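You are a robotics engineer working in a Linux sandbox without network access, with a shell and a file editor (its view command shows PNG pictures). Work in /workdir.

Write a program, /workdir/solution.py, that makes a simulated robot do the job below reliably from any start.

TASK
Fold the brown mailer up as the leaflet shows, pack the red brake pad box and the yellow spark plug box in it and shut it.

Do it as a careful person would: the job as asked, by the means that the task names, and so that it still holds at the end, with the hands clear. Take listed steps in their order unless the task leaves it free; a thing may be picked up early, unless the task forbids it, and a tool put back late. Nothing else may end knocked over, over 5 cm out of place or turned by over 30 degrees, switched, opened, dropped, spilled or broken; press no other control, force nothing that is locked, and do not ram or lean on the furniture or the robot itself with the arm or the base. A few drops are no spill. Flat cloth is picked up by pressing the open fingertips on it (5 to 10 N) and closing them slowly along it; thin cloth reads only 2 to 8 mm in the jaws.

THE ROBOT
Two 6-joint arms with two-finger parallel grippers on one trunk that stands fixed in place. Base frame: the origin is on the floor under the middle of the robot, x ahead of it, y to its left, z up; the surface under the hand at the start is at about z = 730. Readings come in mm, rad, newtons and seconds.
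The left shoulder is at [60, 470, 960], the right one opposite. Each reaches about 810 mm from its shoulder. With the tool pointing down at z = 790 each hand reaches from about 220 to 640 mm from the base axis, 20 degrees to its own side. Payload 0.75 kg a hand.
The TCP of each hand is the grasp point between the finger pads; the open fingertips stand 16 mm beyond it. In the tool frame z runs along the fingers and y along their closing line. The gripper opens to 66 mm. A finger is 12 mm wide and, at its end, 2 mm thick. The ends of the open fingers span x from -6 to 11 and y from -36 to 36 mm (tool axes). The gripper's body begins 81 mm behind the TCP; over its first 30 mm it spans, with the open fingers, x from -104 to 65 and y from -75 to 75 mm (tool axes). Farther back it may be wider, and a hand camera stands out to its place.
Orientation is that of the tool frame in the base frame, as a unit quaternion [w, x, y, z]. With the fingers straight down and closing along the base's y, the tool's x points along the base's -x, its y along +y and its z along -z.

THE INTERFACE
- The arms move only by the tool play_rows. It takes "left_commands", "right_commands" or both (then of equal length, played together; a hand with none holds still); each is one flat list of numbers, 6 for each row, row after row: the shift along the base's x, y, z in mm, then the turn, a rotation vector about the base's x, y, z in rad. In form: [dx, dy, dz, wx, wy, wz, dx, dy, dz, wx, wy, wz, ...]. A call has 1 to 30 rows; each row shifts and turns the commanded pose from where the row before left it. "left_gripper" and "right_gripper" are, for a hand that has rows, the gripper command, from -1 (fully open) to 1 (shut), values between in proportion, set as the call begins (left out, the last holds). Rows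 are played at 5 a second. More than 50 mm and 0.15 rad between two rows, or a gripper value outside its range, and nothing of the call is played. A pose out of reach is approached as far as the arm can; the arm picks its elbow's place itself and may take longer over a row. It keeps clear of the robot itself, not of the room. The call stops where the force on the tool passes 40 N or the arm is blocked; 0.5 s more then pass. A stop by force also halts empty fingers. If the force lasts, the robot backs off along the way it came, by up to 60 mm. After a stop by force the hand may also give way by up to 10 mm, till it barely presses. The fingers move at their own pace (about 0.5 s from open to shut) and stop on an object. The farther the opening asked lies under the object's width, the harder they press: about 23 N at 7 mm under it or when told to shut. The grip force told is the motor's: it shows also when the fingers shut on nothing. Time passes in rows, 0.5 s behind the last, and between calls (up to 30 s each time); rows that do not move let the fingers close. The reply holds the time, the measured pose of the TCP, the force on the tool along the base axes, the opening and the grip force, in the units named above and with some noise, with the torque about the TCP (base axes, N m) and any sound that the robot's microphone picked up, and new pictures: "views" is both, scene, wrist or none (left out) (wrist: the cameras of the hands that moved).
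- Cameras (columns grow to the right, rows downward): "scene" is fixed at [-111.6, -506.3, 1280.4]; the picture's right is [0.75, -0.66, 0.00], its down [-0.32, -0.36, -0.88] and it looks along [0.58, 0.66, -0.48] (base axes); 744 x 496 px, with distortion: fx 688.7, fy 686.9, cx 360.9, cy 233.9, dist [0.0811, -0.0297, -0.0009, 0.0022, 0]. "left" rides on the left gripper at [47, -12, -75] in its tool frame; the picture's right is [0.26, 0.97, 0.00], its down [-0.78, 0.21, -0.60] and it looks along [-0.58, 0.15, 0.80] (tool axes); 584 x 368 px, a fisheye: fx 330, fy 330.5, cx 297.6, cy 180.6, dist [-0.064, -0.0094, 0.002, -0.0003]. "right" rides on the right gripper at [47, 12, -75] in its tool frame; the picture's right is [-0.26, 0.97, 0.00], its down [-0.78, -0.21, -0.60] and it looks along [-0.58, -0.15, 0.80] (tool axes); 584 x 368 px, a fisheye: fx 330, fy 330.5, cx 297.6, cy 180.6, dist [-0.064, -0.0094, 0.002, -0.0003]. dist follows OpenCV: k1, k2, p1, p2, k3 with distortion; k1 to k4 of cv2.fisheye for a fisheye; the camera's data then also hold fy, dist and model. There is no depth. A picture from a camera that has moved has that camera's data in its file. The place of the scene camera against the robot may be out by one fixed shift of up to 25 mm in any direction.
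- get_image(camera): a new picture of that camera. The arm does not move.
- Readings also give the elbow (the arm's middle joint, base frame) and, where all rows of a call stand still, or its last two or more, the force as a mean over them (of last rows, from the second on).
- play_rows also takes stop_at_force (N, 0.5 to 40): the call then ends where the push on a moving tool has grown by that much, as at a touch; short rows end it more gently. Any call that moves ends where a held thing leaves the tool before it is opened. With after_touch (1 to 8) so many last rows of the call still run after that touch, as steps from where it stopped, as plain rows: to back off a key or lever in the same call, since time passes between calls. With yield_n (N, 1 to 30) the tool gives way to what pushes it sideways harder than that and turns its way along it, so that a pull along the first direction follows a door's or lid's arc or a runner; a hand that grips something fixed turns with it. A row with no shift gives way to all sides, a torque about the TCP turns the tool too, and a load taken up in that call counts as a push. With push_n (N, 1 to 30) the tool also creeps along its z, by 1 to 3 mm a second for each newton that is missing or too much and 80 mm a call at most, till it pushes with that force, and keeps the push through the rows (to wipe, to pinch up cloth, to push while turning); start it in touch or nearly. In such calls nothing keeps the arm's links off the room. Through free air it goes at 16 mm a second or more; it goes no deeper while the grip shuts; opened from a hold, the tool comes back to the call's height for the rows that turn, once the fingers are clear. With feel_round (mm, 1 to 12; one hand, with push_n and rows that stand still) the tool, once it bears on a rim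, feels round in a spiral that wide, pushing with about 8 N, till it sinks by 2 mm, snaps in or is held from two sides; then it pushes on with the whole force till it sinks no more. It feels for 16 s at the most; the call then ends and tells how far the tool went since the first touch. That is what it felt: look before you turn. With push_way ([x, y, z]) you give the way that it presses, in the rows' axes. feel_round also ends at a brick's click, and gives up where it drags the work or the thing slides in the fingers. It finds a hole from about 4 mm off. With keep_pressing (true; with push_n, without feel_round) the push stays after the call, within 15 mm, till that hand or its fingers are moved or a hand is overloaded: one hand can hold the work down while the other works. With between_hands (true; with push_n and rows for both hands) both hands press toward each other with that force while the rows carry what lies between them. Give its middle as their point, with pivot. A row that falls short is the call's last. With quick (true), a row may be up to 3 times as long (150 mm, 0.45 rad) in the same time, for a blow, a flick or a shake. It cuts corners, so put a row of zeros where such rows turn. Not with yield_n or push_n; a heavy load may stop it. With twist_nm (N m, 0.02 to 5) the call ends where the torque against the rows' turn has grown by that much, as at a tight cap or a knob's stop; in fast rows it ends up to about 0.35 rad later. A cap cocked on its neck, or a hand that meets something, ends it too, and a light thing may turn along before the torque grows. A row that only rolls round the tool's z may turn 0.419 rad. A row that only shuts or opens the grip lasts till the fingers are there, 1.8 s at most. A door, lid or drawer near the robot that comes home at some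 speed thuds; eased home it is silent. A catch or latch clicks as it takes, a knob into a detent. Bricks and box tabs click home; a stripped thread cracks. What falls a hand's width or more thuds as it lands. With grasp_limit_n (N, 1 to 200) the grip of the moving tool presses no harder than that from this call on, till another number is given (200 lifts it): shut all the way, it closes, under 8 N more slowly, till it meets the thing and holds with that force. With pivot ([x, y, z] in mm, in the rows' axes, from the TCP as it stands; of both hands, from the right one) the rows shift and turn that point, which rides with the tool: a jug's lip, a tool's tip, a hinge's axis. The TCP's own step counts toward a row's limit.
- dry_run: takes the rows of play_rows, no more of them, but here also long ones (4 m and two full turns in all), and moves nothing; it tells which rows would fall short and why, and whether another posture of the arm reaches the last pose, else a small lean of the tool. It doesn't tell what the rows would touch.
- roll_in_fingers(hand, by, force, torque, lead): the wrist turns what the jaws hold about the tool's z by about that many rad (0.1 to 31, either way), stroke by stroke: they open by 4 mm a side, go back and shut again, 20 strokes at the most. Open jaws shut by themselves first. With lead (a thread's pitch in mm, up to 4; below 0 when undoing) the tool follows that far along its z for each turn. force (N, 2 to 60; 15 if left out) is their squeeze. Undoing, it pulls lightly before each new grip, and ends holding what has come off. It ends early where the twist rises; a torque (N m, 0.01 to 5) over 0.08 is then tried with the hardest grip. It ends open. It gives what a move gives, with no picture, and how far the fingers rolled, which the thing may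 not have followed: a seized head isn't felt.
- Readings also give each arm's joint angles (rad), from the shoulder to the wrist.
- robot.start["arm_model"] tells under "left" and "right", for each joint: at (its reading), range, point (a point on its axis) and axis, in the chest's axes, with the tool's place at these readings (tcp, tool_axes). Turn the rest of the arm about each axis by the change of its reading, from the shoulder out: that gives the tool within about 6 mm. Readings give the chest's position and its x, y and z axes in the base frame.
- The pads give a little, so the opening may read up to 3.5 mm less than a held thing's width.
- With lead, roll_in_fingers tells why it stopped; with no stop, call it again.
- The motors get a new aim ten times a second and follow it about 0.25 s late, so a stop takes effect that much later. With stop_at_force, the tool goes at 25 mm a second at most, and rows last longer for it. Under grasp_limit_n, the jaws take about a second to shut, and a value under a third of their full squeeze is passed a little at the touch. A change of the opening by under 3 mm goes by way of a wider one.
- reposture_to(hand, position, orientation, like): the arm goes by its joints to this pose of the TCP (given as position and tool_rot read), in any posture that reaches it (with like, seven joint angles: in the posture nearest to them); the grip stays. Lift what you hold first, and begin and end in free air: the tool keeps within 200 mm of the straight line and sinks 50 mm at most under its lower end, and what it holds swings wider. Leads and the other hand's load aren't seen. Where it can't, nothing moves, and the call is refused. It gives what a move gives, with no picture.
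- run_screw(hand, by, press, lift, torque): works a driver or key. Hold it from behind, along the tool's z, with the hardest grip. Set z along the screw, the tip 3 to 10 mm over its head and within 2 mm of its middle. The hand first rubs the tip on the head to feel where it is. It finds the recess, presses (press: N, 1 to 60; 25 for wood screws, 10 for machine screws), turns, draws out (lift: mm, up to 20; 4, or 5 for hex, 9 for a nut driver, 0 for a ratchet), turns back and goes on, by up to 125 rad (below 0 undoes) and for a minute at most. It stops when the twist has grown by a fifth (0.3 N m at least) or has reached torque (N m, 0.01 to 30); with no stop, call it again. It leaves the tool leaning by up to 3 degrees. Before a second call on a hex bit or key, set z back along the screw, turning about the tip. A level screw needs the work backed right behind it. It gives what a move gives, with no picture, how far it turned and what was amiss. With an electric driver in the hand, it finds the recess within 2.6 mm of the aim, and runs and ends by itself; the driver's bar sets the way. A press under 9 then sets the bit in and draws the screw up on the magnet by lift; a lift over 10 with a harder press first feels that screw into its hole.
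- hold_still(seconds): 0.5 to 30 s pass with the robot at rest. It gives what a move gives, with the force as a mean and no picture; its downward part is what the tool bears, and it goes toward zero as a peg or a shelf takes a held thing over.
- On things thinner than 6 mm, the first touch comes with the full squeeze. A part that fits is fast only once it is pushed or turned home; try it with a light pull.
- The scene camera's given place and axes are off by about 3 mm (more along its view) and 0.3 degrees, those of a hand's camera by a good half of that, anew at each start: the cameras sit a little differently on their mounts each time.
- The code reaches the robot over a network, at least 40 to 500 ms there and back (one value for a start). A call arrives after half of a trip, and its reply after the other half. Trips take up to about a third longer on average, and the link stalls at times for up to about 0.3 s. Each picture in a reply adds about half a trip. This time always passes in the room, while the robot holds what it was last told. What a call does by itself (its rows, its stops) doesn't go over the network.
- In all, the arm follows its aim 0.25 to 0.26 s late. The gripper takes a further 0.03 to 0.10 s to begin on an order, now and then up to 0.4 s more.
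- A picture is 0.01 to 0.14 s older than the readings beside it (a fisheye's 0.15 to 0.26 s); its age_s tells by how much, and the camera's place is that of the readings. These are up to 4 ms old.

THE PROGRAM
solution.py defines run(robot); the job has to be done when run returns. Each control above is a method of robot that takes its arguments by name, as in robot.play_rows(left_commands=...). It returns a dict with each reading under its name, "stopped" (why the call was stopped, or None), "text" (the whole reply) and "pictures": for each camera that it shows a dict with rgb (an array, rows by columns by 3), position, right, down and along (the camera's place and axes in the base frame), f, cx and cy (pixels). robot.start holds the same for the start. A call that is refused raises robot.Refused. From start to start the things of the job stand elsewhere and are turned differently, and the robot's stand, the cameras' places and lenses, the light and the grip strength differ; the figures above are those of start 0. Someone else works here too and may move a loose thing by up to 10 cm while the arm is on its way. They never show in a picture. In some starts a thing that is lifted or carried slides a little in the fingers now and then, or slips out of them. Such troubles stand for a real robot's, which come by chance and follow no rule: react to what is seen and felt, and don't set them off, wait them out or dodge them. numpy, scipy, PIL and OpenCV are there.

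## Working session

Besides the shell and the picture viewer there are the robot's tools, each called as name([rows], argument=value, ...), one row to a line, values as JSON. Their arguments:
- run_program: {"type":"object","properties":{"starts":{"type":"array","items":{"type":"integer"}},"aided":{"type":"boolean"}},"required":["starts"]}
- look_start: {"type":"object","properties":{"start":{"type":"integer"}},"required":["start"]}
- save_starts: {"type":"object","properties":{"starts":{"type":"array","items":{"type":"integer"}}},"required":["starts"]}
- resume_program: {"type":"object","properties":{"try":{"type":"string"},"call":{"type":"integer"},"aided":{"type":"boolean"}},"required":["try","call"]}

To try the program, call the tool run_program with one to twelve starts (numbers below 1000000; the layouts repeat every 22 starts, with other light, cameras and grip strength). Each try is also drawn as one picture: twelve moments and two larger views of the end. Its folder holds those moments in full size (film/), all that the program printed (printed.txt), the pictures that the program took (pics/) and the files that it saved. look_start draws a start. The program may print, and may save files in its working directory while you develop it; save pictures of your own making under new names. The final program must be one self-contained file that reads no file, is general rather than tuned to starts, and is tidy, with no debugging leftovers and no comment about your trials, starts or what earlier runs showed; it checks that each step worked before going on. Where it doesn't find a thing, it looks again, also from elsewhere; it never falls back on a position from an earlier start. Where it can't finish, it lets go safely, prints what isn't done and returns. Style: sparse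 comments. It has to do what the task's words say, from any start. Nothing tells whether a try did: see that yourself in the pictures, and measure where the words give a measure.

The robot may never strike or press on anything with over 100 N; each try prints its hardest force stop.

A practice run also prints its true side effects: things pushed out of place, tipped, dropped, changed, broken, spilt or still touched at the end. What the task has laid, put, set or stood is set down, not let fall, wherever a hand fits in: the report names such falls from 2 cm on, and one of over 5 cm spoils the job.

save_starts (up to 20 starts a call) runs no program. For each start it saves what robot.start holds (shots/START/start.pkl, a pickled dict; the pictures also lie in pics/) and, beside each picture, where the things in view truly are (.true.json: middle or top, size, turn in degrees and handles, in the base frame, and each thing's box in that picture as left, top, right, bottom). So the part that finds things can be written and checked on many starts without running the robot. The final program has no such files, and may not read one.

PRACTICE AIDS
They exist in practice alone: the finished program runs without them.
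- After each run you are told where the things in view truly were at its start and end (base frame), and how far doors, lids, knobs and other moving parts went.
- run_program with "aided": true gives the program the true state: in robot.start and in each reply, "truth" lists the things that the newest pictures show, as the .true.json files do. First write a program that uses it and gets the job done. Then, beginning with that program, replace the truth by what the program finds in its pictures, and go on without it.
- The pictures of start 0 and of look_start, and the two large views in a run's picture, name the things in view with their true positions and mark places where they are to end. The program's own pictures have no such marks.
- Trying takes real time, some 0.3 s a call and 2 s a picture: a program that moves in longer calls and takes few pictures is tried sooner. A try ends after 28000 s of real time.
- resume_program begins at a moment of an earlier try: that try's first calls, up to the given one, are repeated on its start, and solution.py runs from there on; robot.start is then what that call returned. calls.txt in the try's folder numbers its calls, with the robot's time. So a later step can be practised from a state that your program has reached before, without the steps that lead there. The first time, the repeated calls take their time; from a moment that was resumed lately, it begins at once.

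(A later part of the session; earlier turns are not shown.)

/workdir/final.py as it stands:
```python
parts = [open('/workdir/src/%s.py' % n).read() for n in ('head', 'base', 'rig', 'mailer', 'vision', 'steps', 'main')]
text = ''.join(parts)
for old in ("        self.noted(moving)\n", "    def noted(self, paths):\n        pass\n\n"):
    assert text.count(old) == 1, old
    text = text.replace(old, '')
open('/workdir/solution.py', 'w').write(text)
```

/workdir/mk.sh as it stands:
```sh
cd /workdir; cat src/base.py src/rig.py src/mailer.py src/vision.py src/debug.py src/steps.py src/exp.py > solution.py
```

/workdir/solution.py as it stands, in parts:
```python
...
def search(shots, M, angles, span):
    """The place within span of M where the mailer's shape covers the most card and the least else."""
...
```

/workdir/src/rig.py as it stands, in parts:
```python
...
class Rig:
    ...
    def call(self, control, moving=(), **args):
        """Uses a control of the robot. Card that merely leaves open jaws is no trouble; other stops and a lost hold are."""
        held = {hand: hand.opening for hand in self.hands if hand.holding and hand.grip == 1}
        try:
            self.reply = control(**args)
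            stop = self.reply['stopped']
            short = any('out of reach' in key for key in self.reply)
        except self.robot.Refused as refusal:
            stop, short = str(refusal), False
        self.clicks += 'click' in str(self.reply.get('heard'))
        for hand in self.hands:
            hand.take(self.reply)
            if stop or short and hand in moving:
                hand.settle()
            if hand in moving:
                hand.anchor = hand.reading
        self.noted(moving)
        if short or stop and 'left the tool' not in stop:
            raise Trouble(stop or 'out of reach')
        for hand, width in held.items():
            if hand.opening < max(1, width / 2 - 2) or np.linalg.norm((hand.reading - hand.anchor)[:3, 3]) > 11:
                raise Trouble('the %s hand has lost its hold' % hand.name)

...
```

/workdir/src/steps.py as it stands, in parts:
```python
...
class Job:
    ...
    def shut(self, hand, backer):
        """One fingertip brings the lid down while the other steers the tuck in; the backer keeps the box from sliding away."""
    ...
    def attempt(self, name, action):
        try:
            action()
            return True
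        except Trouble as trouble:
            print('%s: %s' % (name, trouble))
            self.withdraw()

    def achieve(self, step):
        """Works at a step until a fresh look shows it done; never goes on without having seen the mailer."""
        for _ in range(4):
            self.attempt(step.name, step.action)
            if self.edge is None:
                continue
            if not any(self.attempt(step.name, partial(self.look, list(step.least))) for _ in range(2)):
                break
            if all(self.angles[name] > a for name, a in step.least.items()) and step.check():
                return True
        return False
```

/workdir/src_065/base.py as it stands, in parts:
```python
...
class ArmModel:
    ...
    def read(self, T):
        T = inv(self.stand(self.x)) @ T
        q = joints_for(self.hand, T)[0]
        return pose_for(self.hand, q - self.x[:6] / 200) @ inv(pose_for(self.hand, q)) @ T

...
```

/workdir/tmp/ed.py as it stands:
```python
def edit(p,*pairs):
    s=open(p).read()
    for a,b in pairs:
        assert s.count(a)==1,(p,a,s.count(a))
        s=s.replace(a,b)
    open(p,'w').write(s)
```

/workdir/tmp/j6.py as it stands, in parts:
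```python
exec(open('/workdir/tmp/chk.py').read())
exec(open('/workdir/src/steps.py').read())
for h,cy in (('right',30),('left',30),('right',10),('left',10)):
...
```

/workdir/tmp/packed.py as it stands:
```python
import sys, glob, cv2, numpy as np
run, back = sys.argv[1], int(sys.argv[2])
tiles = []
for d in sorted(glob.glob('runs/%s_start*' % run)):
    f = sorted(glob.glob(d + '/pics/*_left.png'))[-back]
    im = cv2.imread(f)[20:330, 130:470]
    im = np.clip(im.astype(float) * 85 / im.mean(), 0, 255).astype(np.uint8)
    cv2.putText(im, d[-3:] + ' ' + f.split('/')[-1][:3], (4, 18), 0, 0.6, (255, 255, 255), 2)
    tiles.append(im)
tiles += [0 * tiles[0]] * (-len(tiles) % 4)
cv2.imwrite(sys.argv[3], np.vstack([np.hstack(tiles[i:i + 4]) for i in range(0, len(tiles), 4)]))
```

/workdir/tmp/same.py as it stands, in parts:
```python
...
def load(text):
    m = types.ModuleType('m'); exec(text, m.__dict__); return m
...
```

```bash
cd /workdir && cmp solution.py runs/067_start241/solution.py && cmp solution.py runs/066_start220/solution.py && echo same file; python3 tmp/packed.py 067 4 tmp/a.png; python3 tmp/packed.py 067 1 tmp/b.png
for d in runs/066_start* runs/067_start*; do echo "$(basename $d) pics $(ls $d/pics/*.png | wc -l) $(cat $d/printed.txt | tr '\n' '|')"; done
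for s in 232 235 239; do echo $s; ls runs/067_start$s/pics | grep png | tail -n +24 | sed 's/.png//; s/_left/l/; s/_right/r/' | tr '\n' ' '; echo; done
echo 220; ls runs/066_start220/pics | grep png | tail -n +24 | sed 's/.png//; s/_left/l/; s/_right/r/' | tr '\n' ' '
grep -n "open(\|truth\|pickle\|import \|print(\|#" solution.py
```

```text
same file
066_start220 pics 59 
066_start221 pics 59 
066_start222 pics 57 
066_start223 pics 59 
066_start224 pics 60 
066_start225 pics 58 
066_start226 pics 57 
066_start227 pics 59 
066_start228 pics 63 red box: the right hand has lost its hold|
066_start229 pics 58 
066_start230 pics 59 
066_start231 pics 57 
067_start232 pics 57 
067_start233 pics 57 
067_start234 pics 58 
067_start235 pics 65 
067_start236 pics 58 
067_start237 pics 59 
067_start238 pics 57 
067_start239 pics 67 red box: the right hand has lost its hold|
067_start240 pics 59 
067_start241 pics 57 
232
036l 037r 047l 049r 063l 065r 078l 080r 106l 107r 131r 132l 180r 181l 226l 227r 229r 230r 241r 242l 244r 245r 257r 258l 296l 297r 324r 325l 350r 351l 369r 370l 382l 383r 
235
036l 037r 047l 049r 058l 059r 073l 074r 088l 090r 098l 099r 111l 112r 137l 138r 163r 164l 188r 189l 236r 237l 281l 282r 284r 285r 297r 298l 300r 301r 313r 314l 351l 352r 379r 380l 404r 405l 423r 424l 436l 437r 
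239
036r 037l 047l 049r 062l 063r 077l 079r 091l 093r 117l 119r 143r 144l 192r 193l 236l 237r 240r 241r 252r 253l 256r 257r 265l 266r 268r 269r 280r 281l 283r 284r 295r 296l 333l 334r 362r 363l 387r 388l 406r 407l 419l 420r 
220
036r 037l 047l 049r 063l 065r 078l 080r 106l 107r 131r 132l 157r 158l 206r 207l 252l 253r 256r 257r 267r 268l 270r 272r 283r 285l 322l 323r 350r 351l 375r 377l 395r 396l 407l 408r 7:import re
8:from collections import namedtuple
9:from contextlib import suppress
10:from functools import partial
11:from itertools import product
13:import cv2
14:import numpy as np
15:from scipy.ndimage import map_coordinates
16:from scipy.optimize import least_squares
17:from scipy.spatial.transform import Rotation as Rot
236:# The gripper as boxes round the fingertips' frame: tips, fingers, rail, the two cameras, motor.
708:# Lean ahead, lean outward, heading of the camera and height of the poses that calibrate an arm.
711:# Sizes of each box as it may lie, and its spot on the mailer's floor (u, v, heading), clear of where tuck and wings go.
715:# Inner fingertip's distance from the middle and height, the hand's tilt and its opening, as an inner wall is rolled down.
717:# Angles of lid and tuck, and the fingertip's place on the tuck, as the tuck is steered in.
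1281:            print('%s: %s' % (name, trouble))
1304:        print('Not done:', ', '.join(step.name for step in steps))
```

View /workdir/tmp/a.png

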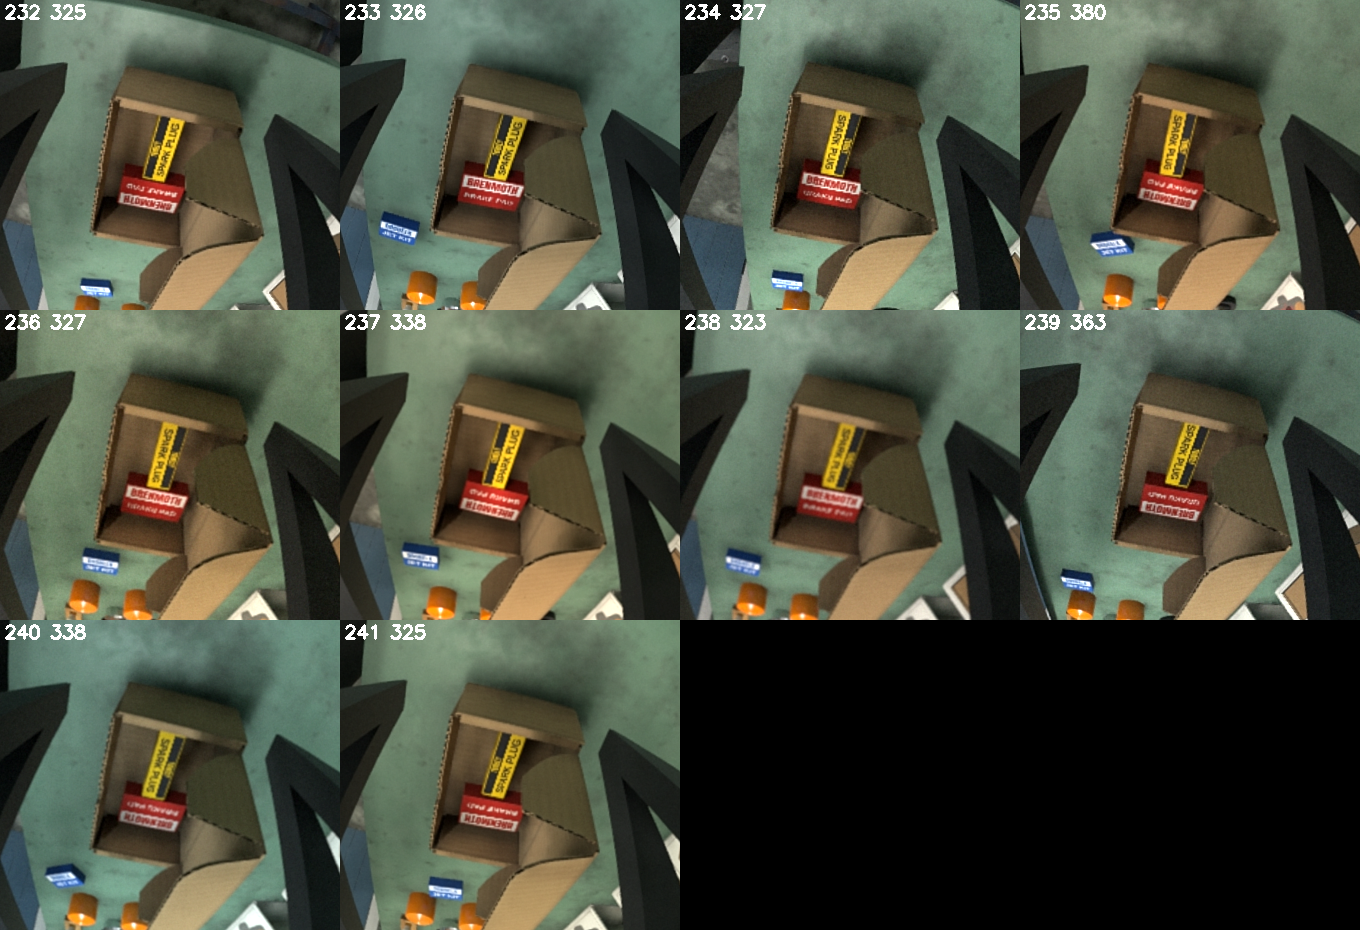

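View /workdir/tmp/b.png

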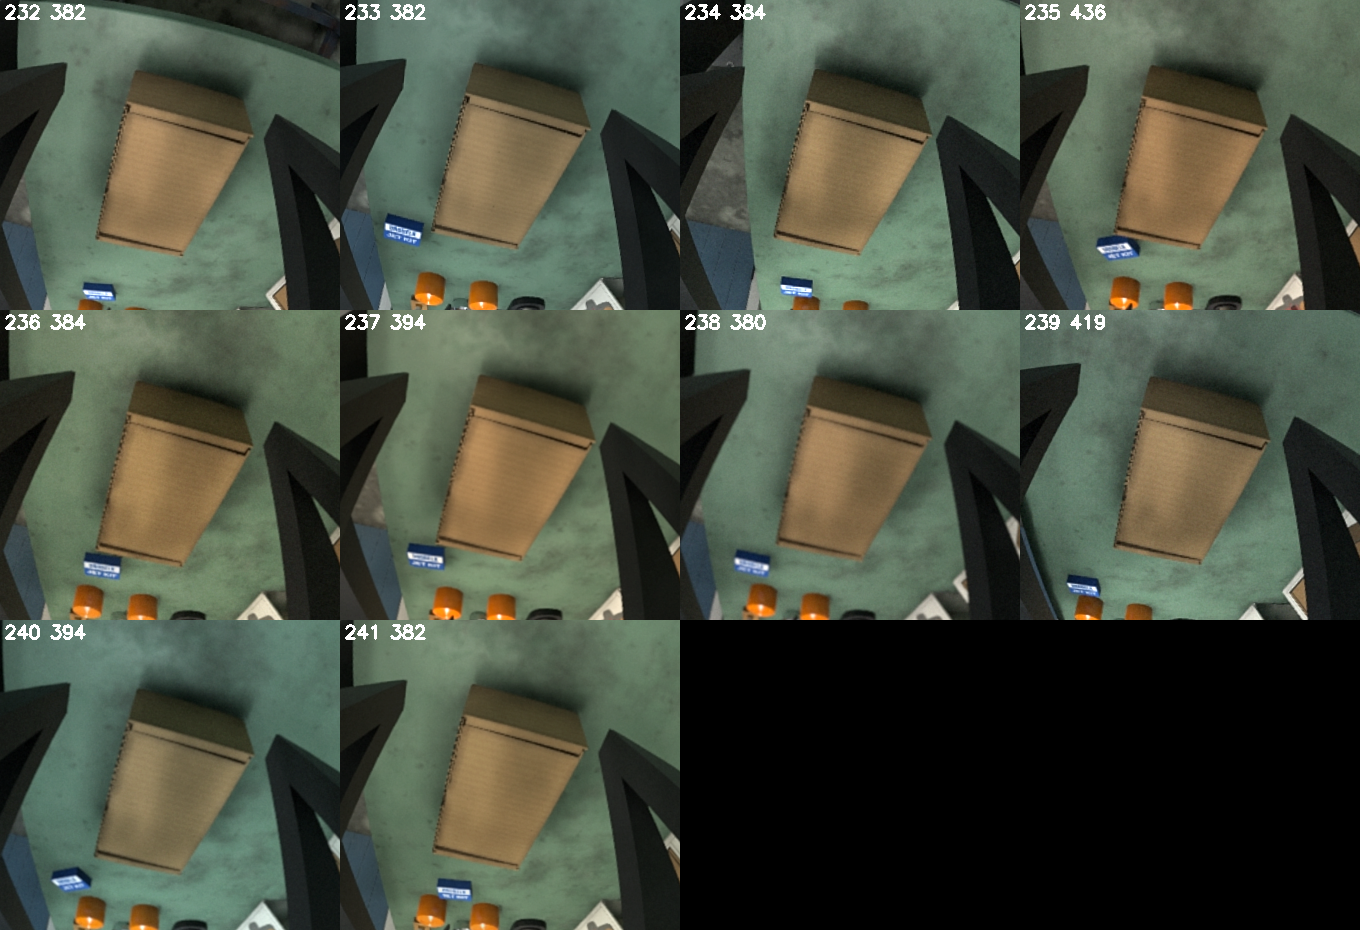

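```bash
cd /workdir && python3 - <<'EOF'
import cv2,numpy as np,glob
def sheet(run,names,cols,out,f):
    t=[]
    for n in names:
        im=cv2.imread(glob.glob('/workdir/runs/%s/pics/%s*.png'%(run,n))[0]); cv2.putText(im,n,(6,26),0,.9,(255,255,255),2); t.append(im)
    cv2.imwrite(out,cv2.resize(np.vstack([np.hstack(t[i:i+cols]) for i in range(0,len(t),cols)]),None,fx=f,fy=f,interpolation=cv2.INTER_AREA))
sheet('067_start239',['240','241','252','256','257','266','268','269','280'],3,'tmp/a.png',.75)
sheet('067_start235',['036','047','058','073','088','098','111','137','163'],3,'tmp/b.png',.7)
EOF
sed -n '198,240p' runs/067_start239/calls.txt | cut -c1-60 | paste - - - 
```

```text
198 606.7 s play_rows	199 611.3 s play_rows	200 612.5 s play_rows
201 614.0 s play_rows	202 616.3 s play_rows	203 618.1 s play_rows
204 619.0 s play_rows	205 622.0 s play_rows	206 624.7 s play_rows
207 626.0 s play_rows	208 627.6 s play_rows	209 630.1 s play_rows
210 634.0 s play_rows	211 635.9 s play_rows	212 637.6 s play_rows
213 639.8 s play_rows	214 643.8 s play_rows	215 645.0 s play_rows
216 646.5 s play_rows	217 648.8 s play_rows	218 651.1 s play_rows
219 652.0 s play_rows	220 653.7 s play_rows	221 656.0 s play_rows
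222 657.7 s play_rows	223 661.7 s play_rows	224 663.5 s play_rows
225 665.6 s play_rows	226 669.4 s play_rows	227 670.7 s play_rows
228 672.3 s play_rows	229 674.6 s play_rows	230 676.3 s play_rows
231 683.1 s play_rows	232 685.8 s play_rows	233 687.1 s play_rows
234 688.7 s play_rows	235 691.2 s play_rows	236 695.2 s play_rows
237 697.0 s play_rows	238 698.9 s play_rows	239 701.0 s play_rows
240 704.6 s play_rows		
```

View /workdir/tmp/a.png

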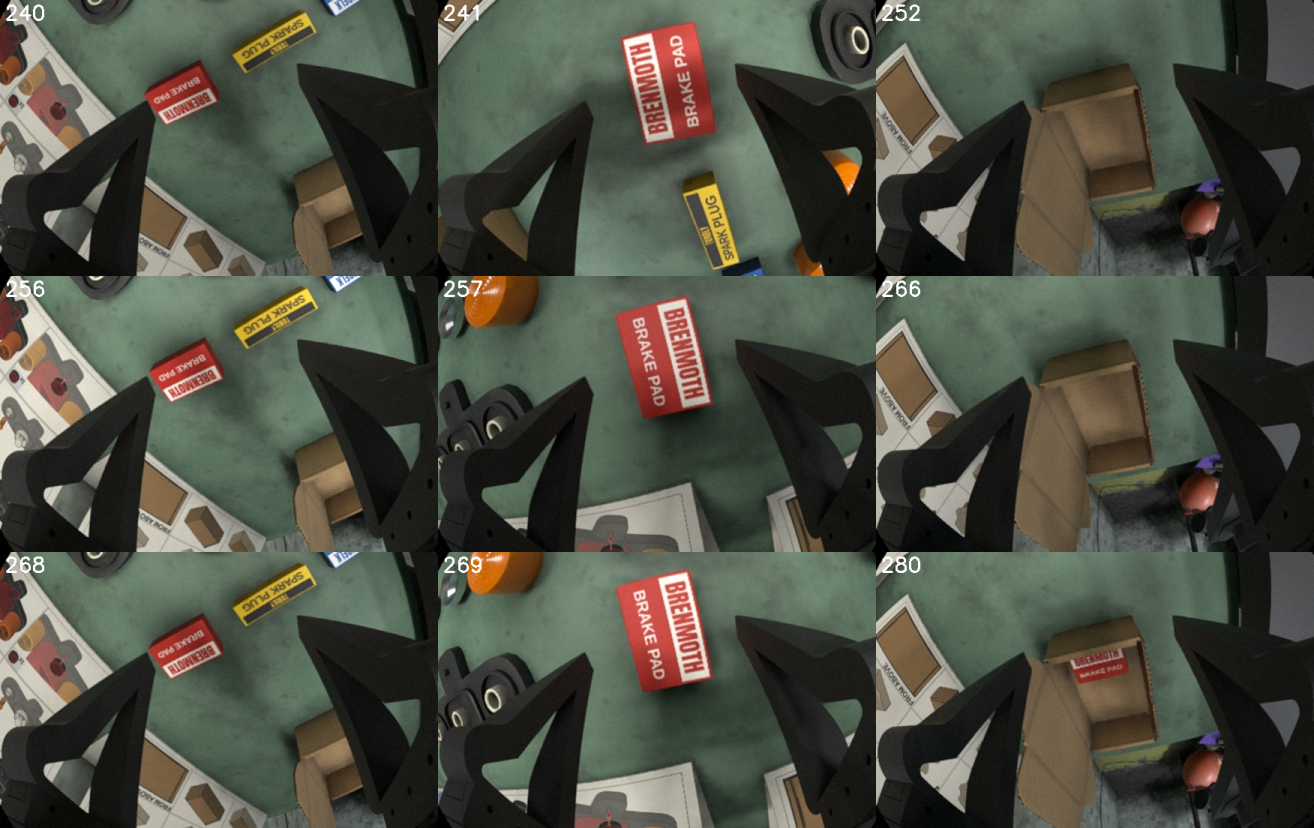

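View /workdir/tmp/b.png

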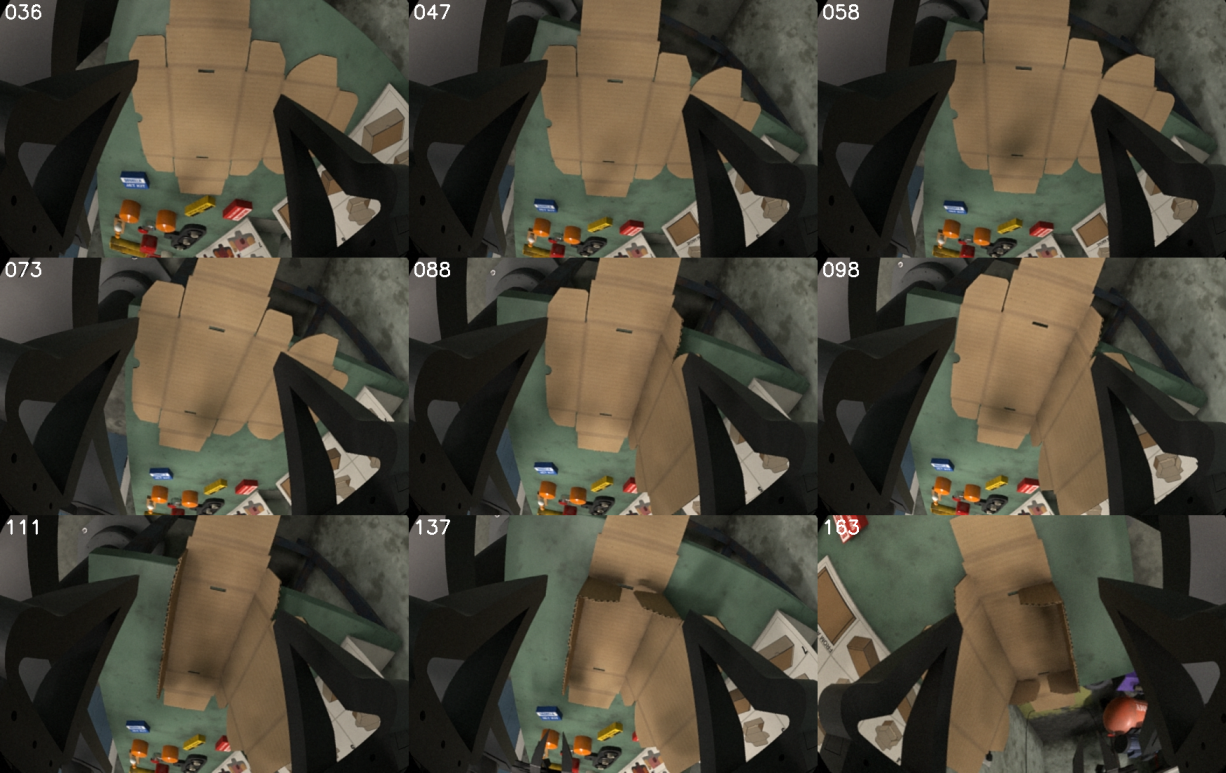

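```bash
cd /workdir && grep -l "left the tool" runs/06[0-5]_start*/log.txt | wc -l; grep -h "left the tool" runs/06[0-5]_start*/log.txt | awk '{print $2}' | sort | uniq -c; echo; for f in $(grep -l "pack.*left the tool\|lost its hold" runs/0[56]*_start*/log.txt); do echo == $f; grep -B3 -A2 "pack.*left the tool" $f | cut -c1-170 | head -8; done | head -70; echo; grep -h "left the tool" runs/06[0-5]_start*/log.txt | grep -v " pack " | cut -c1-190 | head -12
```

```text
55
      2 pack
      1 relax
    121 roll_in
      2 shut
      1 stand_wall

== runs/062_start142/log.txt
200 pack r [ 152.1 -289. 6.6] d[-1 -2 -2] F[-7 -6 4] o62 g0  
201 pack r [ 154.2 -287.2 6.8] d[ 1 0 -2] F[ 7 6 -1] o46 g17  
202 pack r [ 153.7 -287.1 90. ] d[ 0 0 -4] F[ 1 0 -7] o46 g18  
203 pack r [ 43.9 -197.8 143.1] d[0 0 0] F[ 8 9 -2] o10 g0 stopped in row 7 (right hand): the held thing left the tool; the commanded  heard:thud 
204 pack l [-30.2 263.6 188.1] d[ 0 -1 -2] F[-5 2 0] o66 g0 | r [-29.7 -50. 134.5] d[-11 -14 24] F[ -3 -14 0] o0 g24  
# trouble the right hand is held up
== runs/064_start194/log.txt
208 pack r [ 163.6 -302. 48.5] d[-1 -1 0] F[0 1 4] o62 g0  
209 pack r [ 163.3 -302.5 9.2] d[-1 -1 0] F[-5 -4 4] o62 g0  
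210 pack r [ 165.9 -298.6 9.4] d[2 3 0] F[-4 -3 2] o46 g16  
211 pack r [ 167.1 -298.6 91.3] d[0 0 0] F[1 1 1] o16 g0 stopped in row 5 (right hand): the held thing left the tool; the commanded  
# trouble the right hand has lost its hold
212 relax l [-30.5 266.6 192.9] d[0 0 0] F[-2 2 -1] o66 g0 | r [ 167.5 -298.2 91.2] d[0 0 0] F[5 3 1] o0 g11  

176 roll_in l [-4.6 82.7 17.8] d[0 0 0] F[-1 1 0] o24 g2 stopped in row 3 (left hand): the held thing left the tool; the commanded p lbe=90 li=67 lo=89 lt=94
142 roll_in r [ 9.6 -88.3 53.3] d[0 0 0] F[-3 -3 0] o25 g1 stopped in row 2 (right hand): the held thing left the tool; the commanded  rfe=88 ri=33 ro=85 rt=83
143 roll_in r [ 9.8 -87.8 53.6] d[0 0 0] F[ 0 0 -1] o21 g3 stopped in row 1 (right hand): the held thing left the tool; the commanded  ro=86 rt=85
148 roll_in r [ 4. -83. 13.5] d[0 0 0] F[3 6 0] o24 g4 stopped in row 3 (right hand): the held thing left the tool; the commanded  M365,42,731 -3 t0 ri=72 rt=91
186 roll_in l [ 1.4 84.1 49. ] d[0 0 0] F[ 1 -1 0] o25 g0 stopped in row 2 (left hand): the held thing left the tool; the commanded p li=16 lt=97
187 roll_in l [ 1.7 84.8 49. ] d[0 0 0] F[ 1 -2 2] o25 g4 stopped in row 1 (left hand): the held thing left the tool; the commanded p M366,41,732 -6 t0
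192 roll_in l [-4.1 83.3 18.1] d[0 0 0] F[-2 1 0] o25 g0 stopped in row 3 (left hand): the held thing left the tool; the commanded p lbe=89 li=72 lo=89 lt=88
127 roll_in r [ 10.1 -82.9 19.7] d[0 0 0] F[0 1 0] o26 g0 stopped in row 3 (right hand): the held thing left the tool; the commanded  M368,39,732 -5 t1 lid=-2 ri=70 rt=90
168 roll_in l [ 1.4 82.9 24.5] d[0 0 0] F[ 5 -6 -4] o29 g1 stopped in row 3 (left hand): the held thing left the tool; the commanded p M372,35,731 -6 t0 lfe=89 li=58 lo=89 lt=94
188 roll_in l [-2.2 84.6 19.7] d[0 0 0] F[0 1 0] o36 g1 stopped in row 3 (left hand): the held thing left the tool; the commanded p M375,41,731 -7 t0 lfe=89 li=67 lo=88 lt=87
138 roll_in r [ 6.3 -84.8 18.6] d[0 0 0] F[ 1 2 -1] o24 g0 stopped in row 3 (right hand): the held thing left the tool; the commanded  M371,43,732 -4 t0 ri=129 rt=32
138 roll_in r [ 8. -83.7 16.9] d[0 0 0] F[1 3 0] o24 g2 stopped in row 3 (right hand): the held thing left the tool; the commanded  M367,43,732 -4 t0 ri=68 rt=94
```

```bash
cd /workdir && python3 - <<'EOF'
import glob,pickle,collections,sys
sys.path.insert(0,'/workdir')
n=collections.Counter(); full=set()
for f in sorted(glob.glob('runs/06[2-5]_start*/log.txt')):
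    if 'left the tool' not in open(f).read(): continue
    import __main__
    try: log=pickle.load(open(f.replace('log.txt','log.pkl'),'rb'))
    except Exception as e: n['unreadable']+=1; continue
    for i,r in enumerate(log):
        if r and r.get('stopped') and 'left the tool' in r['stopped']:
            full.add(r['stopped'][16:])
            h='left' if '(left hand)' in r['stopped'] else 'right'
            p=log[i-1]['hands'][h]; held=p['grip']==1 and p['opening']>1 and log[i-1][h+'_gripper_force']>5 and r['hands'][h]['grip']==1
            n[r['where'],held]+=1
            if held: print(f,i,r['where'],h,p['opening'],r[h+'_opening'],r[h+'_gripper_force'])
print(n); print(sorted(full)[:4])
EOF
grep -B2 -A3 "stand_wall.*left the tool" runs/06[0-5]_start*/log.txt | cut -c1-210
```

```text
runs/062_start142/log.txt 203 pack right 45.6 9.8 0.0
runs/064_start194/log.txt 211 pack right 45.5 15.6 0.1
Counter({('roll_in', False): 101, ('pack', True): 2, ('relax', False): 1, ('shut', np.False_): 1})
[' (left hand): the held thing left the tool; the commanded pose is now the measured one', ' (right hand): the held thing left the tool; the commanded pose is now the measured one']
runs/060_start122/log.txt-102 take_ear l [-95.6 109. 4.9] d[1 0 1] F[-1 -1 -9] o2 g20  M413,183,732 9 t0 B=77 F=0 lfe=12
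runs/060_start122/log.txt-103 stand_wall l [-86.8 108.4 22.1] d[4 1 1] F[-3 2 -6] o2 g20  M416,175,756 10 t32 F=4 lfe=39
runs/060_start122/log.txt:104 stand_wall l [107.5 186.4 35.6] d[0 0 0] F[-3 0 4] o0 g14 stopped in row 17 (left hand): the held thing left the tool; the commanded  heard:thud M564,266,165 118 t108
runs/060_start122/log.txt-105 stand_wall l [ 55.4 128.7 24.3] d[ 1 -1 -1] F[-2 0 -7] o0 g15  M500,240,52 100 t78
runs/060_start122/log.txt-106 stand_wall l [ 54.5 127.2 25.4] d[ 0 -2 0] F[ 0 1 -5] o0 g15  
runs/060_start122/log.txt-107 stand_wall l [ 60.2 151.2 33.3] d[ 0 -1 -2] F[ 4 0 -9] o0 g15  
```

```bash
cd /workdir && python3 - <<'EOF'
import sys; sys.path.insert(0,'tmp')
from ed import edit
edit('src/rig.py',
("""            if hand.opening < max(1, width / 2 - 2) or np.linalg.norm((hand.reading - hand.anchor)[:3, 3]) > 11:
""","""            empty = '(%s hand)' % hand.name in str(stop) or hand.opening < max(1, width / 2 - 2)
            if empty or np.linalg.norm((hand.reading - hand.anchor)[:3, 3]) > 11:
"""))
edit('src/steps.py',("""        for _ in range(4):
            self.attempt(step.name, step.action)""","""        for _ in range(6):
            self.attempt(step.name, step.action)"""))
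EOF
grep -n -A22 "def pack" src/steps.py | sed -n 11,24p; grep -n "holding" src/*.py | grep -v "rig[01]\|crack"
```

```text
474-        if not width - 5 < R.opening < width + 11:
475-            raise Trouble('the %s box is not in the jaws' % colour)
476-        try:
477-            go(R, moved(T, 85 * EZ), step=20)
478-            self.travel(R, near(-22, 6, 95))
479-            go(R, near(0, 2, 30), near(0, 0, 7), step=10, free=True)
480-        except Trouble:
481-            if R.holding:
482-                self.put_back(T)
483-            raise
484-        go(R, goal, step=3)
485-        go(R, goal, grip=grip_for(R.opening + 7), grasp_limit_n=200, still=3)
486-        go(R, near(0, 0, 30), near(-22, 6, 95), step=12, free=True)
src/rig.py:31:        self.holding = self.grip == 1 and self.opening > 1 and reply[self.name + '_gripper_force'] > 5
src/rig.py:152:        held = {hand: hand.opening for hand in self.hands if hand.holding and hand.grip == 1}
src/steps.py:179:        for hand in sorted(self.rig.hands, key=lambda hand: (hand.holding, hand.now[2, 3])):
src/steps.py:188:        if not hand.holding:
src/steps.py:481:            if R.holding:
```

```bash
cd /workdir && python3 - <<'EOF'
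import glob,re
g=[]
for f in glob.glob('runs/06[2-5]_start*/log.txt'):
    L=[l for l in open(f) if ' pack r ' in l]
    for a,b in zip(L,L[1:]):
        oa,ga=map(int,re.search(r' o(\d+) g(-?\d+)',a).groups()); ob,gb=map(int,re.search(r' o(\d+) g(-?\d+)',b).groups())
        if ga<3 and oa in (39,40,41,61,62,63) and ob<oa-4: g.append(gb)
print(len(g),sorted(g)[:8],max(g))
EOF
python3 - <<'EOF'
import sys; sys.path.insert(0,'/workdir/tmp')
from ed import edit
edit('/workdir/src/steps.py',("        if not width - 5 < R.opening < width + 11:","        if not (R.holding and width - 5 < R.opening < width + 11):"))
EOF
python3 final.py && diff tmp/final_066.py solution.py; python3 tmp/smoke.py 201 | tail -3; python3 tmp/smoke.py 2 0.02 | tail -5; python3 tmp/smoke.py 7 0.04 | tail -6
```

```text
95 [0, 15, 15, 15, 15, 15, 15, 15] 19
317c317,318
<             if hand.opening < max(1, width / 2 - 2) or np.linalg.norm((hand.reading - hand.anchor)[:3, 3]) > 11:
---
>             empty = '(%s hand)' % hand.name in str(stop) or hand.opening < max(1, width / 2 - 2)
>             if empty or np.linalg.norm((hand.reading - hand.anchor)[:3, 3]) > 11:
1108c1109
<         if not width - 5 < R.opening < width + 11:
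---
>         if not (R.holding and width - 5 < R.opening < width + 11):
1286c1287
<         for _ in range(4):
---
>         for _ in range(6):
calls 307
red box: stopped in row 2: force
lid crease: the left hand has lost its hold
lid crease: no
squaring the front: the left hand has lost its hold
calls 382
right side wall: stopped in row 2: force
left side wall: stopped in row 2: force
red box: stopped in row 2: force
lid crease: stopped in row 2: force
lid crease: stopped in row 2: force
calls 417
```

```bash
cd /workdir && grep -H " pack r " runs/06[2-5]_start*/log.txt | awk '{ if (prev ~ / o(39|40|41|61|62|63) g0/ && $0 ~ / g0( |$)/ && $0 !~ / o(39|40|41|61|62|63|66) /) print; prev=$0 }' | cut -c1-150 | head -4
```

```text
runs/065_start201/log.txt:211 pack r [ 219.7 -177.7 6.7] d[ 1 0 -2] F[11 11 -5] o10 g0  
```

run_program(starts=[242,245,247,248,250,252,254,256,257,259,261,263], aided=false)

```text
start 242: the program ran to its end; ended at 917 s after 330 calls; force stops 0; side effects: none; picture: runs/068_start242/film.png
truly, at the start (base frame, mm): brown mailer middle [326.0, 69.0, 731.0], turned -91.0 degrees; red brake pad box middle [545.0, -132.0, 741.0], turned -55.0 degrees; brown mailer inside top [330.0, 69.0, 733.0], turned -91.0 degrees; yellow spark plug box middle [529.0, -232.0, 741.0], turned 115.0 degrees; round orange lens middle [405.0, -300.0, 754.0], turned -90.0 degrees; round orange lens middle [305.0, -300.0, 754.0], turned -90.0 degrees; blue jet kit box middle [342.0, -197.0, 739.0], turned -74.0 degrees; brown mailer front wall middle [246.0, 71.0, 731.0], turned to 0.0 degrees (shut 90.0, open 0.0); brown mailer right inner wall middle [321.0, -117.0, 731.0], turned to -0.0 degrees (shut 90.0, open 0.0); brown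 mailer left front ear middle [250.0, 184.0, 731.0], turned to -0.0 degrees (shut 90.0, open 0.0); brown mailer left outer wall middle [330.0, 192.0, 731.0], turned to -0.0 degrees (shut 90.0, open 0.0); brown mailer right wall top middle [322.0, -86.0, 731.0], turned to -0.0 degrees (shut 90.0, open 0.0); brown mailer right front ear middle [244.0, -41.0, 731.0], turned to -0.0 degrees (shut 90.0, open 0.0); brown mailer back wall middle [407.0, 67.0, 731.0], turned to -0.0 degrees (shut 90.0, open 0.0); brown mailer right outer wall middle [323.0, -53.0, 731.0], turned to -0.0 degrees (shut 90.0, open 0.0); brown mailer left wall top middle [330.0, 224.0, 731.0], turned to -0.0 degrees (shut 90.0, open 0.0)
truly, at the end (base frame, mm): brown mailer left wall top middle [385.0, 124.0, 789.0], turned to 93.4 degrees (shut 90.0, open 0.0); brown mailer right wall top middle [367.0, -56.0, 789.0], turned to 94.2 degrees (shut 90.0, open 0.0); brown mailer left outer wall middle [385.0, 127.0, 761.0], turned to 89.5 degrees (shut 90.0, open 0.0); brown mailer right outer wall middle [366.0, -59.0, 761.0], turned to 89.5 degrees (shut 90.0, open 0.0); brown mailer left lid wing middle [386.0, 115.0, 766.0], turned to 91.0 degrees (shut 90.0, open 0.0); brown mailer right lid wing middle [370.0, -47.0, 766.0], turned to 91.1 degrees (shut 90.0, open 0.0); brown mailer left inner wall middle [384.0, 120.0, 761.0], turned to 85.9 degrees (shut 90.0, open 0.0); brown mailer right inner wall middle [367.0, -52.0, 761.0], turned to 85.1 degrees (shut 90.0, open 0.0); blue jet kit box middle [342.0, -197.0, 739.0], turned -74.0 degrees; brown mailer lid middle [377.0, 34.0, 787.0], turned to 92.8 degrees (shut 90.0, open 0.0); round orange lens middle [305.0, -300.0, 754.0],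 turned -90.0 degrees; brown mailer front wall middle [325.0, 39.0, 760.0], turned to 90.7 degrees (shut 90.0, open 0.0); brown mailer tuck flap middle [328.0, 39.0, 759.0], turned to 86.7 degrees (shut 90.0, open 0.0); round orange lens middle [405.0, -300.0, 754.0], turned -90.0 degrees; brown mailer back wall middle [427.0, 29.0, 761.0], turned to 89.9 degrees (shut 90.0, open 0.0); chrome reflector bowl middle [370.0, -385.0, 741.0], turned -90.0 degrees
truly, parts that move: brown mailer front wall turns from 90 (shut) to 0 (open) degrees: 0 at the start, 0 to 141.2 on the way, 90.7 at the end; brown mailer right inner wall turns from 90 (shut) to 0 (open) degrees: -0 at the start, -0.1 to 108.9 on the way, 85.1 at the end; brown mailer left front ear turns from 90 (shut) to 0 (open) degrees: -0 at the start, -15.3 to 153.9 on the way, 89.4 at the end; brown mailer left outer wall turns from 90 (shut) to 0 (open) degrees: -0 at the start, -0 to 90.5 on the way, 89.5 at the end; brown mailer right wall top turns from 90 (shut) to 0 (open) degrees: -0 at the start, -0 to 99 on the way, 94.2 at the end; brown mailer right front ear turns from 90 (shut) to 0 (open) degrees: -0 at the start, -14.3 to 148 on the way, 89.4 at the end; brown mailer back wall turns from 90 (shut) to 0 (open) degrees: -0 at the start, -0 to 141.4 on the way, 89.9 at the end; brown mailer right outer wall turns from 90 (shut) to 0 (open) degrees: -0 at the start, -0.1 to 90.4 on the way, 89.5 at the end

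start 245: the program ran to its end; ended at 945 s after 344 calls; force stops 0; side effects: none; picture: runs/068_start245/film.png
truly, at the start (base frame, mm): brown mailer middle [323.0, -30.0, 731.0], turned -67.0 degrees; red brake pad box middle [560.0, -139.0, 741.0], turned -157.0 degrees; brown mailer inside top [327.0, -28.0, 733.0], turned -67.0 degrees; yellow spark plug box middle [463.0, -170.0, 741.0], turned -171.0 degrees; brown mailer left lid wing middle [430.0, 127.0, 731.0], turned to 0.0 degrees (shut 90.0, open 0.0); brown mailer left back ear middle [352.0, 105.0, 731.0], turned to 0.0 degrees (shut 90.0, open 0.0); round orange lens middle [405.0, -300.0, 754.0], turned -90.0 degrees; round orange lens middle [305.0, -300.0, 754.0], turned -90.0 degrees; brown mailer lid middle [470.0, 32.0, 731.0], turned to -0.0 degrees (shut 90.0, open 0.0); brown mailer back wall middle [397.0, 2.0, 731.0], turned to -0.0 degrees (shut 90.0, open 0.0); brown mailer right inner wall middle [395.0, -201.0, 731.0], turned to -0.0 degrees (shut 90.0, open 0.0); brown mailer right wall top middle [383.0, -172.0, 731.0], turned to -0.0 degrees (shut 90.0, open 0.0); blue jet kit box middle [287.0, -232.0, 739.0], turned -84.0 degrees; brown mailer right outer wall middle [371.0, -143.0, 731.0], turned to -0.0 degrees (shut 90.0, open 0.0); brown mailer left outer wall middle [275.0, 83.0, 731.0], turned to -0.0 degrees (shut 90.0, open 0.0); brown mailer right front ear middle [294.0, -164.0, 731.0], turned to -0.0 degrees (shut 90.0, open 0.0)
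truly, at the end (base frame, mm): brown mailer right wall top middle [357.0, -48.0, 789.0], turned to 94.2 degrees (shut 90.0, open 0.0); brown mailer left wall top middle [377.0, 131.0, 789.0], turned to 93.3 degrees (shut 90.0, open 0.0); brown mailer right outer wall middle [357.0, -52.0, 761.0], turned to 89.5 degrees (shut 90.0, open 0.0); brown mailer left outer wall middle [378.0, 134.0, 761.0], turned to 89.5 degrees (shut 90.0, open 0.0); brown mailer right lid wing middle [360.0, -40.0, 766.0], turned to 92.1 degrees (shut 90.0, open 0.0); brown mailer left lid wing middle [378.0, 122.0, 766.0], turned to 91.8 degrees (shut 90.0, open 0.0); brown mailer right inner wall middle [358.0, -45.0, 761.0], turned to 85.1 degrees (shut 90.0, open 0.0); brown mailer left inner wall middle [377.0, 127.0, 761.0], turned to 86.0 degrees (shut 90.0, open 0.0); blue jet kit box middle [287.0, -232.0, 739.0], turned -84.0 degrees; brown mailer lid middle [368.0, 41.0, 787.0], turned to 91.9 degrees (shut 90.0, open 0.0); round orange lens middle [305.0, -300.0, 754.0], turned -90.0 degrees; brown mailer front wall middle [316.0, 47.0, 760.0], turned to 89.7 degrees (shut 90.0, open 0.0); brown mailer tuck flap middle [319.0, 47.0, 759.0], turned to 87.6 degrees (shut 90.0, open 0.0); round orange lens middle [405.0, -300.0, 754.0], turned -90.0 degrees; brown mailer back wall middle [418.0, 36.0, 761.0], turned to 90.7 degrees (shut 90.0, open 0.0); chrome reflector bowl middle [370.0, -385.0, 741.0], turned -90.0 degrees
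truly, parts that move: brown mailer left lid wing turns from 90 (shut) to 0 (open) degrees: 0 at the start, -1.2 to 157.2 on the way, 91.8 at the end; brown mailer left back ear turns from 90 (shut) to 0 (open) degrees: 0 at the start, -14.8 to 148 on the way, 89.4 at the end; brown mailer lid turns from 90 (shut) to 0 (open) degrees: -0 at the start, -8.4 to 91.9 on the way, 91.9 at the end; brown mailer back wall turns from 90 (shut) to 0 (open) degrees: -0 at the start, -0 to 140.9 on the way, 90.7 at the end; brown mailer right inner wall turns from 90 (shut) to 0 (open) degrees: -0 at the start, -0 to 109 on the way, 85.1 at the end; brown mailer right wall top turns from 90 (shut) to 0 (open) degrees: -0 at the start, -0 to 99 on the way, 94.2 at the end; brown mailer right outer wall turns from 90 (shut) to 0 (open) degrees: -0 at the start, -0 to 90.5 on the way, 89.5 at the end; brown mailer left outer wall turns from 90 (shut) to 0 (open) degrees: -0 at the start, -0.1 to 90.4 on the way, 89.5 at the end

start 247: the program ran to its end; ended at 919 s after 334 calls; force stops 0; side effects: none; picture: runs/068_start247/film.png
truly, at the start (base frame, mm): brown mailer middle [373.0, 16.0, 731.0], turned -99.0 degrees; red brake pad box middle [581.0, -272.0, 741.0], turned -174.0 degrees; brown mailer inside top [377.0, 15.0, 733.0], turned -99.0 degrees; yellow spark plug box middle [513.0, -260.0, 741.0], turned 8.0 degrees; round orange lens middle [455.0, -350.0, 754.0], turned -90.0 degrees; round orange lens middle [355.0, -350.0, 754.0], turned -90.0 degrees; blue jet kit box middle [433.0, -234.0, 739.0], turned -92.0 degrees; chrome reflector bowl middle [420.0, -435.0, 741.0], turned -90.0 degrees; brown mailer right inner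 wall middle [343.0, -168.0, 731.0], turned to -0.0 degrees (shut 90.0, open 0.0); large white bulb middle [330.0, -467.0, 757.0], turned -90.0 degrees; black lamp housing middle [535.0, -485.0, 744.0], turned -90.0 degrees; brown mailer right lid wing middle [514.0, -112.0, 731.0], turned to 0.0 degrees (shut 90.0, open 0.0); brown mailer right back ear middle [433.0, -108.0, 731.0], turned to 0.0 degrees (shut 90.0, open 0.0); brown mailer right wall top middle [348.0, -137.0, 731.0], turned to -0.0 degrees (shut 90.0, open 0.0); red reflector button middle [410.0, -507.0, 737.0], turned -90.0 degrees; brown mailer front wall middle [294.0, 29.0, 731.0], turned to 0.0 degrees (shut 90.0, open 0.0)
truly, at the end (base frame, mm): brown mailer right wall top middle [356.0, -49.0, 789.0], turned to 94.1 degrees (shut 90.0, open 0.0); brown mailer left wall top middle [387.0, 129.0, 789.0], turned to 93.0 degrees (shut 90.0, open 0.0); brown mailer right outer wall middle [355.0, -52.0, 761.0], turned to 89.5 degrees (shut 90.0, open 0.0); brown mailer right lid wing middle [358.0, -41.0, 766.0], turned to 88.9 degrees (shut 90.0, open 0.0); brown mailer left outer wall middle [388.0, 132.0, 761.0], turned to 89.5 degrees (shut 90.0, open 0.0); brown mailer left lid wing middle [387.0, 120.0, 766.0], turned to 91.7 degrees (shut 90.0, open 0.0); brown mailer right inner wall middle [356.0, -45.0, 761.0], turned to 85.1 degrees (shut 90.0, open 0.0); brown mailer left inner wall middle [387.0, 125.0, 761.0], turned to 86.2 degrees (shut 90.0, open 0.0); brown mailer lid middle [372.0, 40.0, 787.0], turned to 91.7 degrees (shut 90.0, open 0.0); brown mailer front wall middle [321.0, 49.0, 760.0], turned to 89.5 degrees (shut 90.0, open 0.0); brown mailer tuck flap middle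 [324.0, 48.0, 759.0], turned to 87.9 degrees (shut 90.0, open 0.0); blue jet kit box middle [433.0, -234.0, 739.0], turned -92.0 degrees; brown mailer back wall middle [422.0, 31.0, 761.0], turned to 91.0 degrees (shut 90.0, open 0.0); round orange lens middle [355.0, -350.0, 754.0], turned -90.0 degrees; round orange lens middle [455.0, -350.0, 754.0], turned -90.0 degrees; chrome reflector bowl middle [420.0, -435.0, 741.0], turned -90.0 degrees
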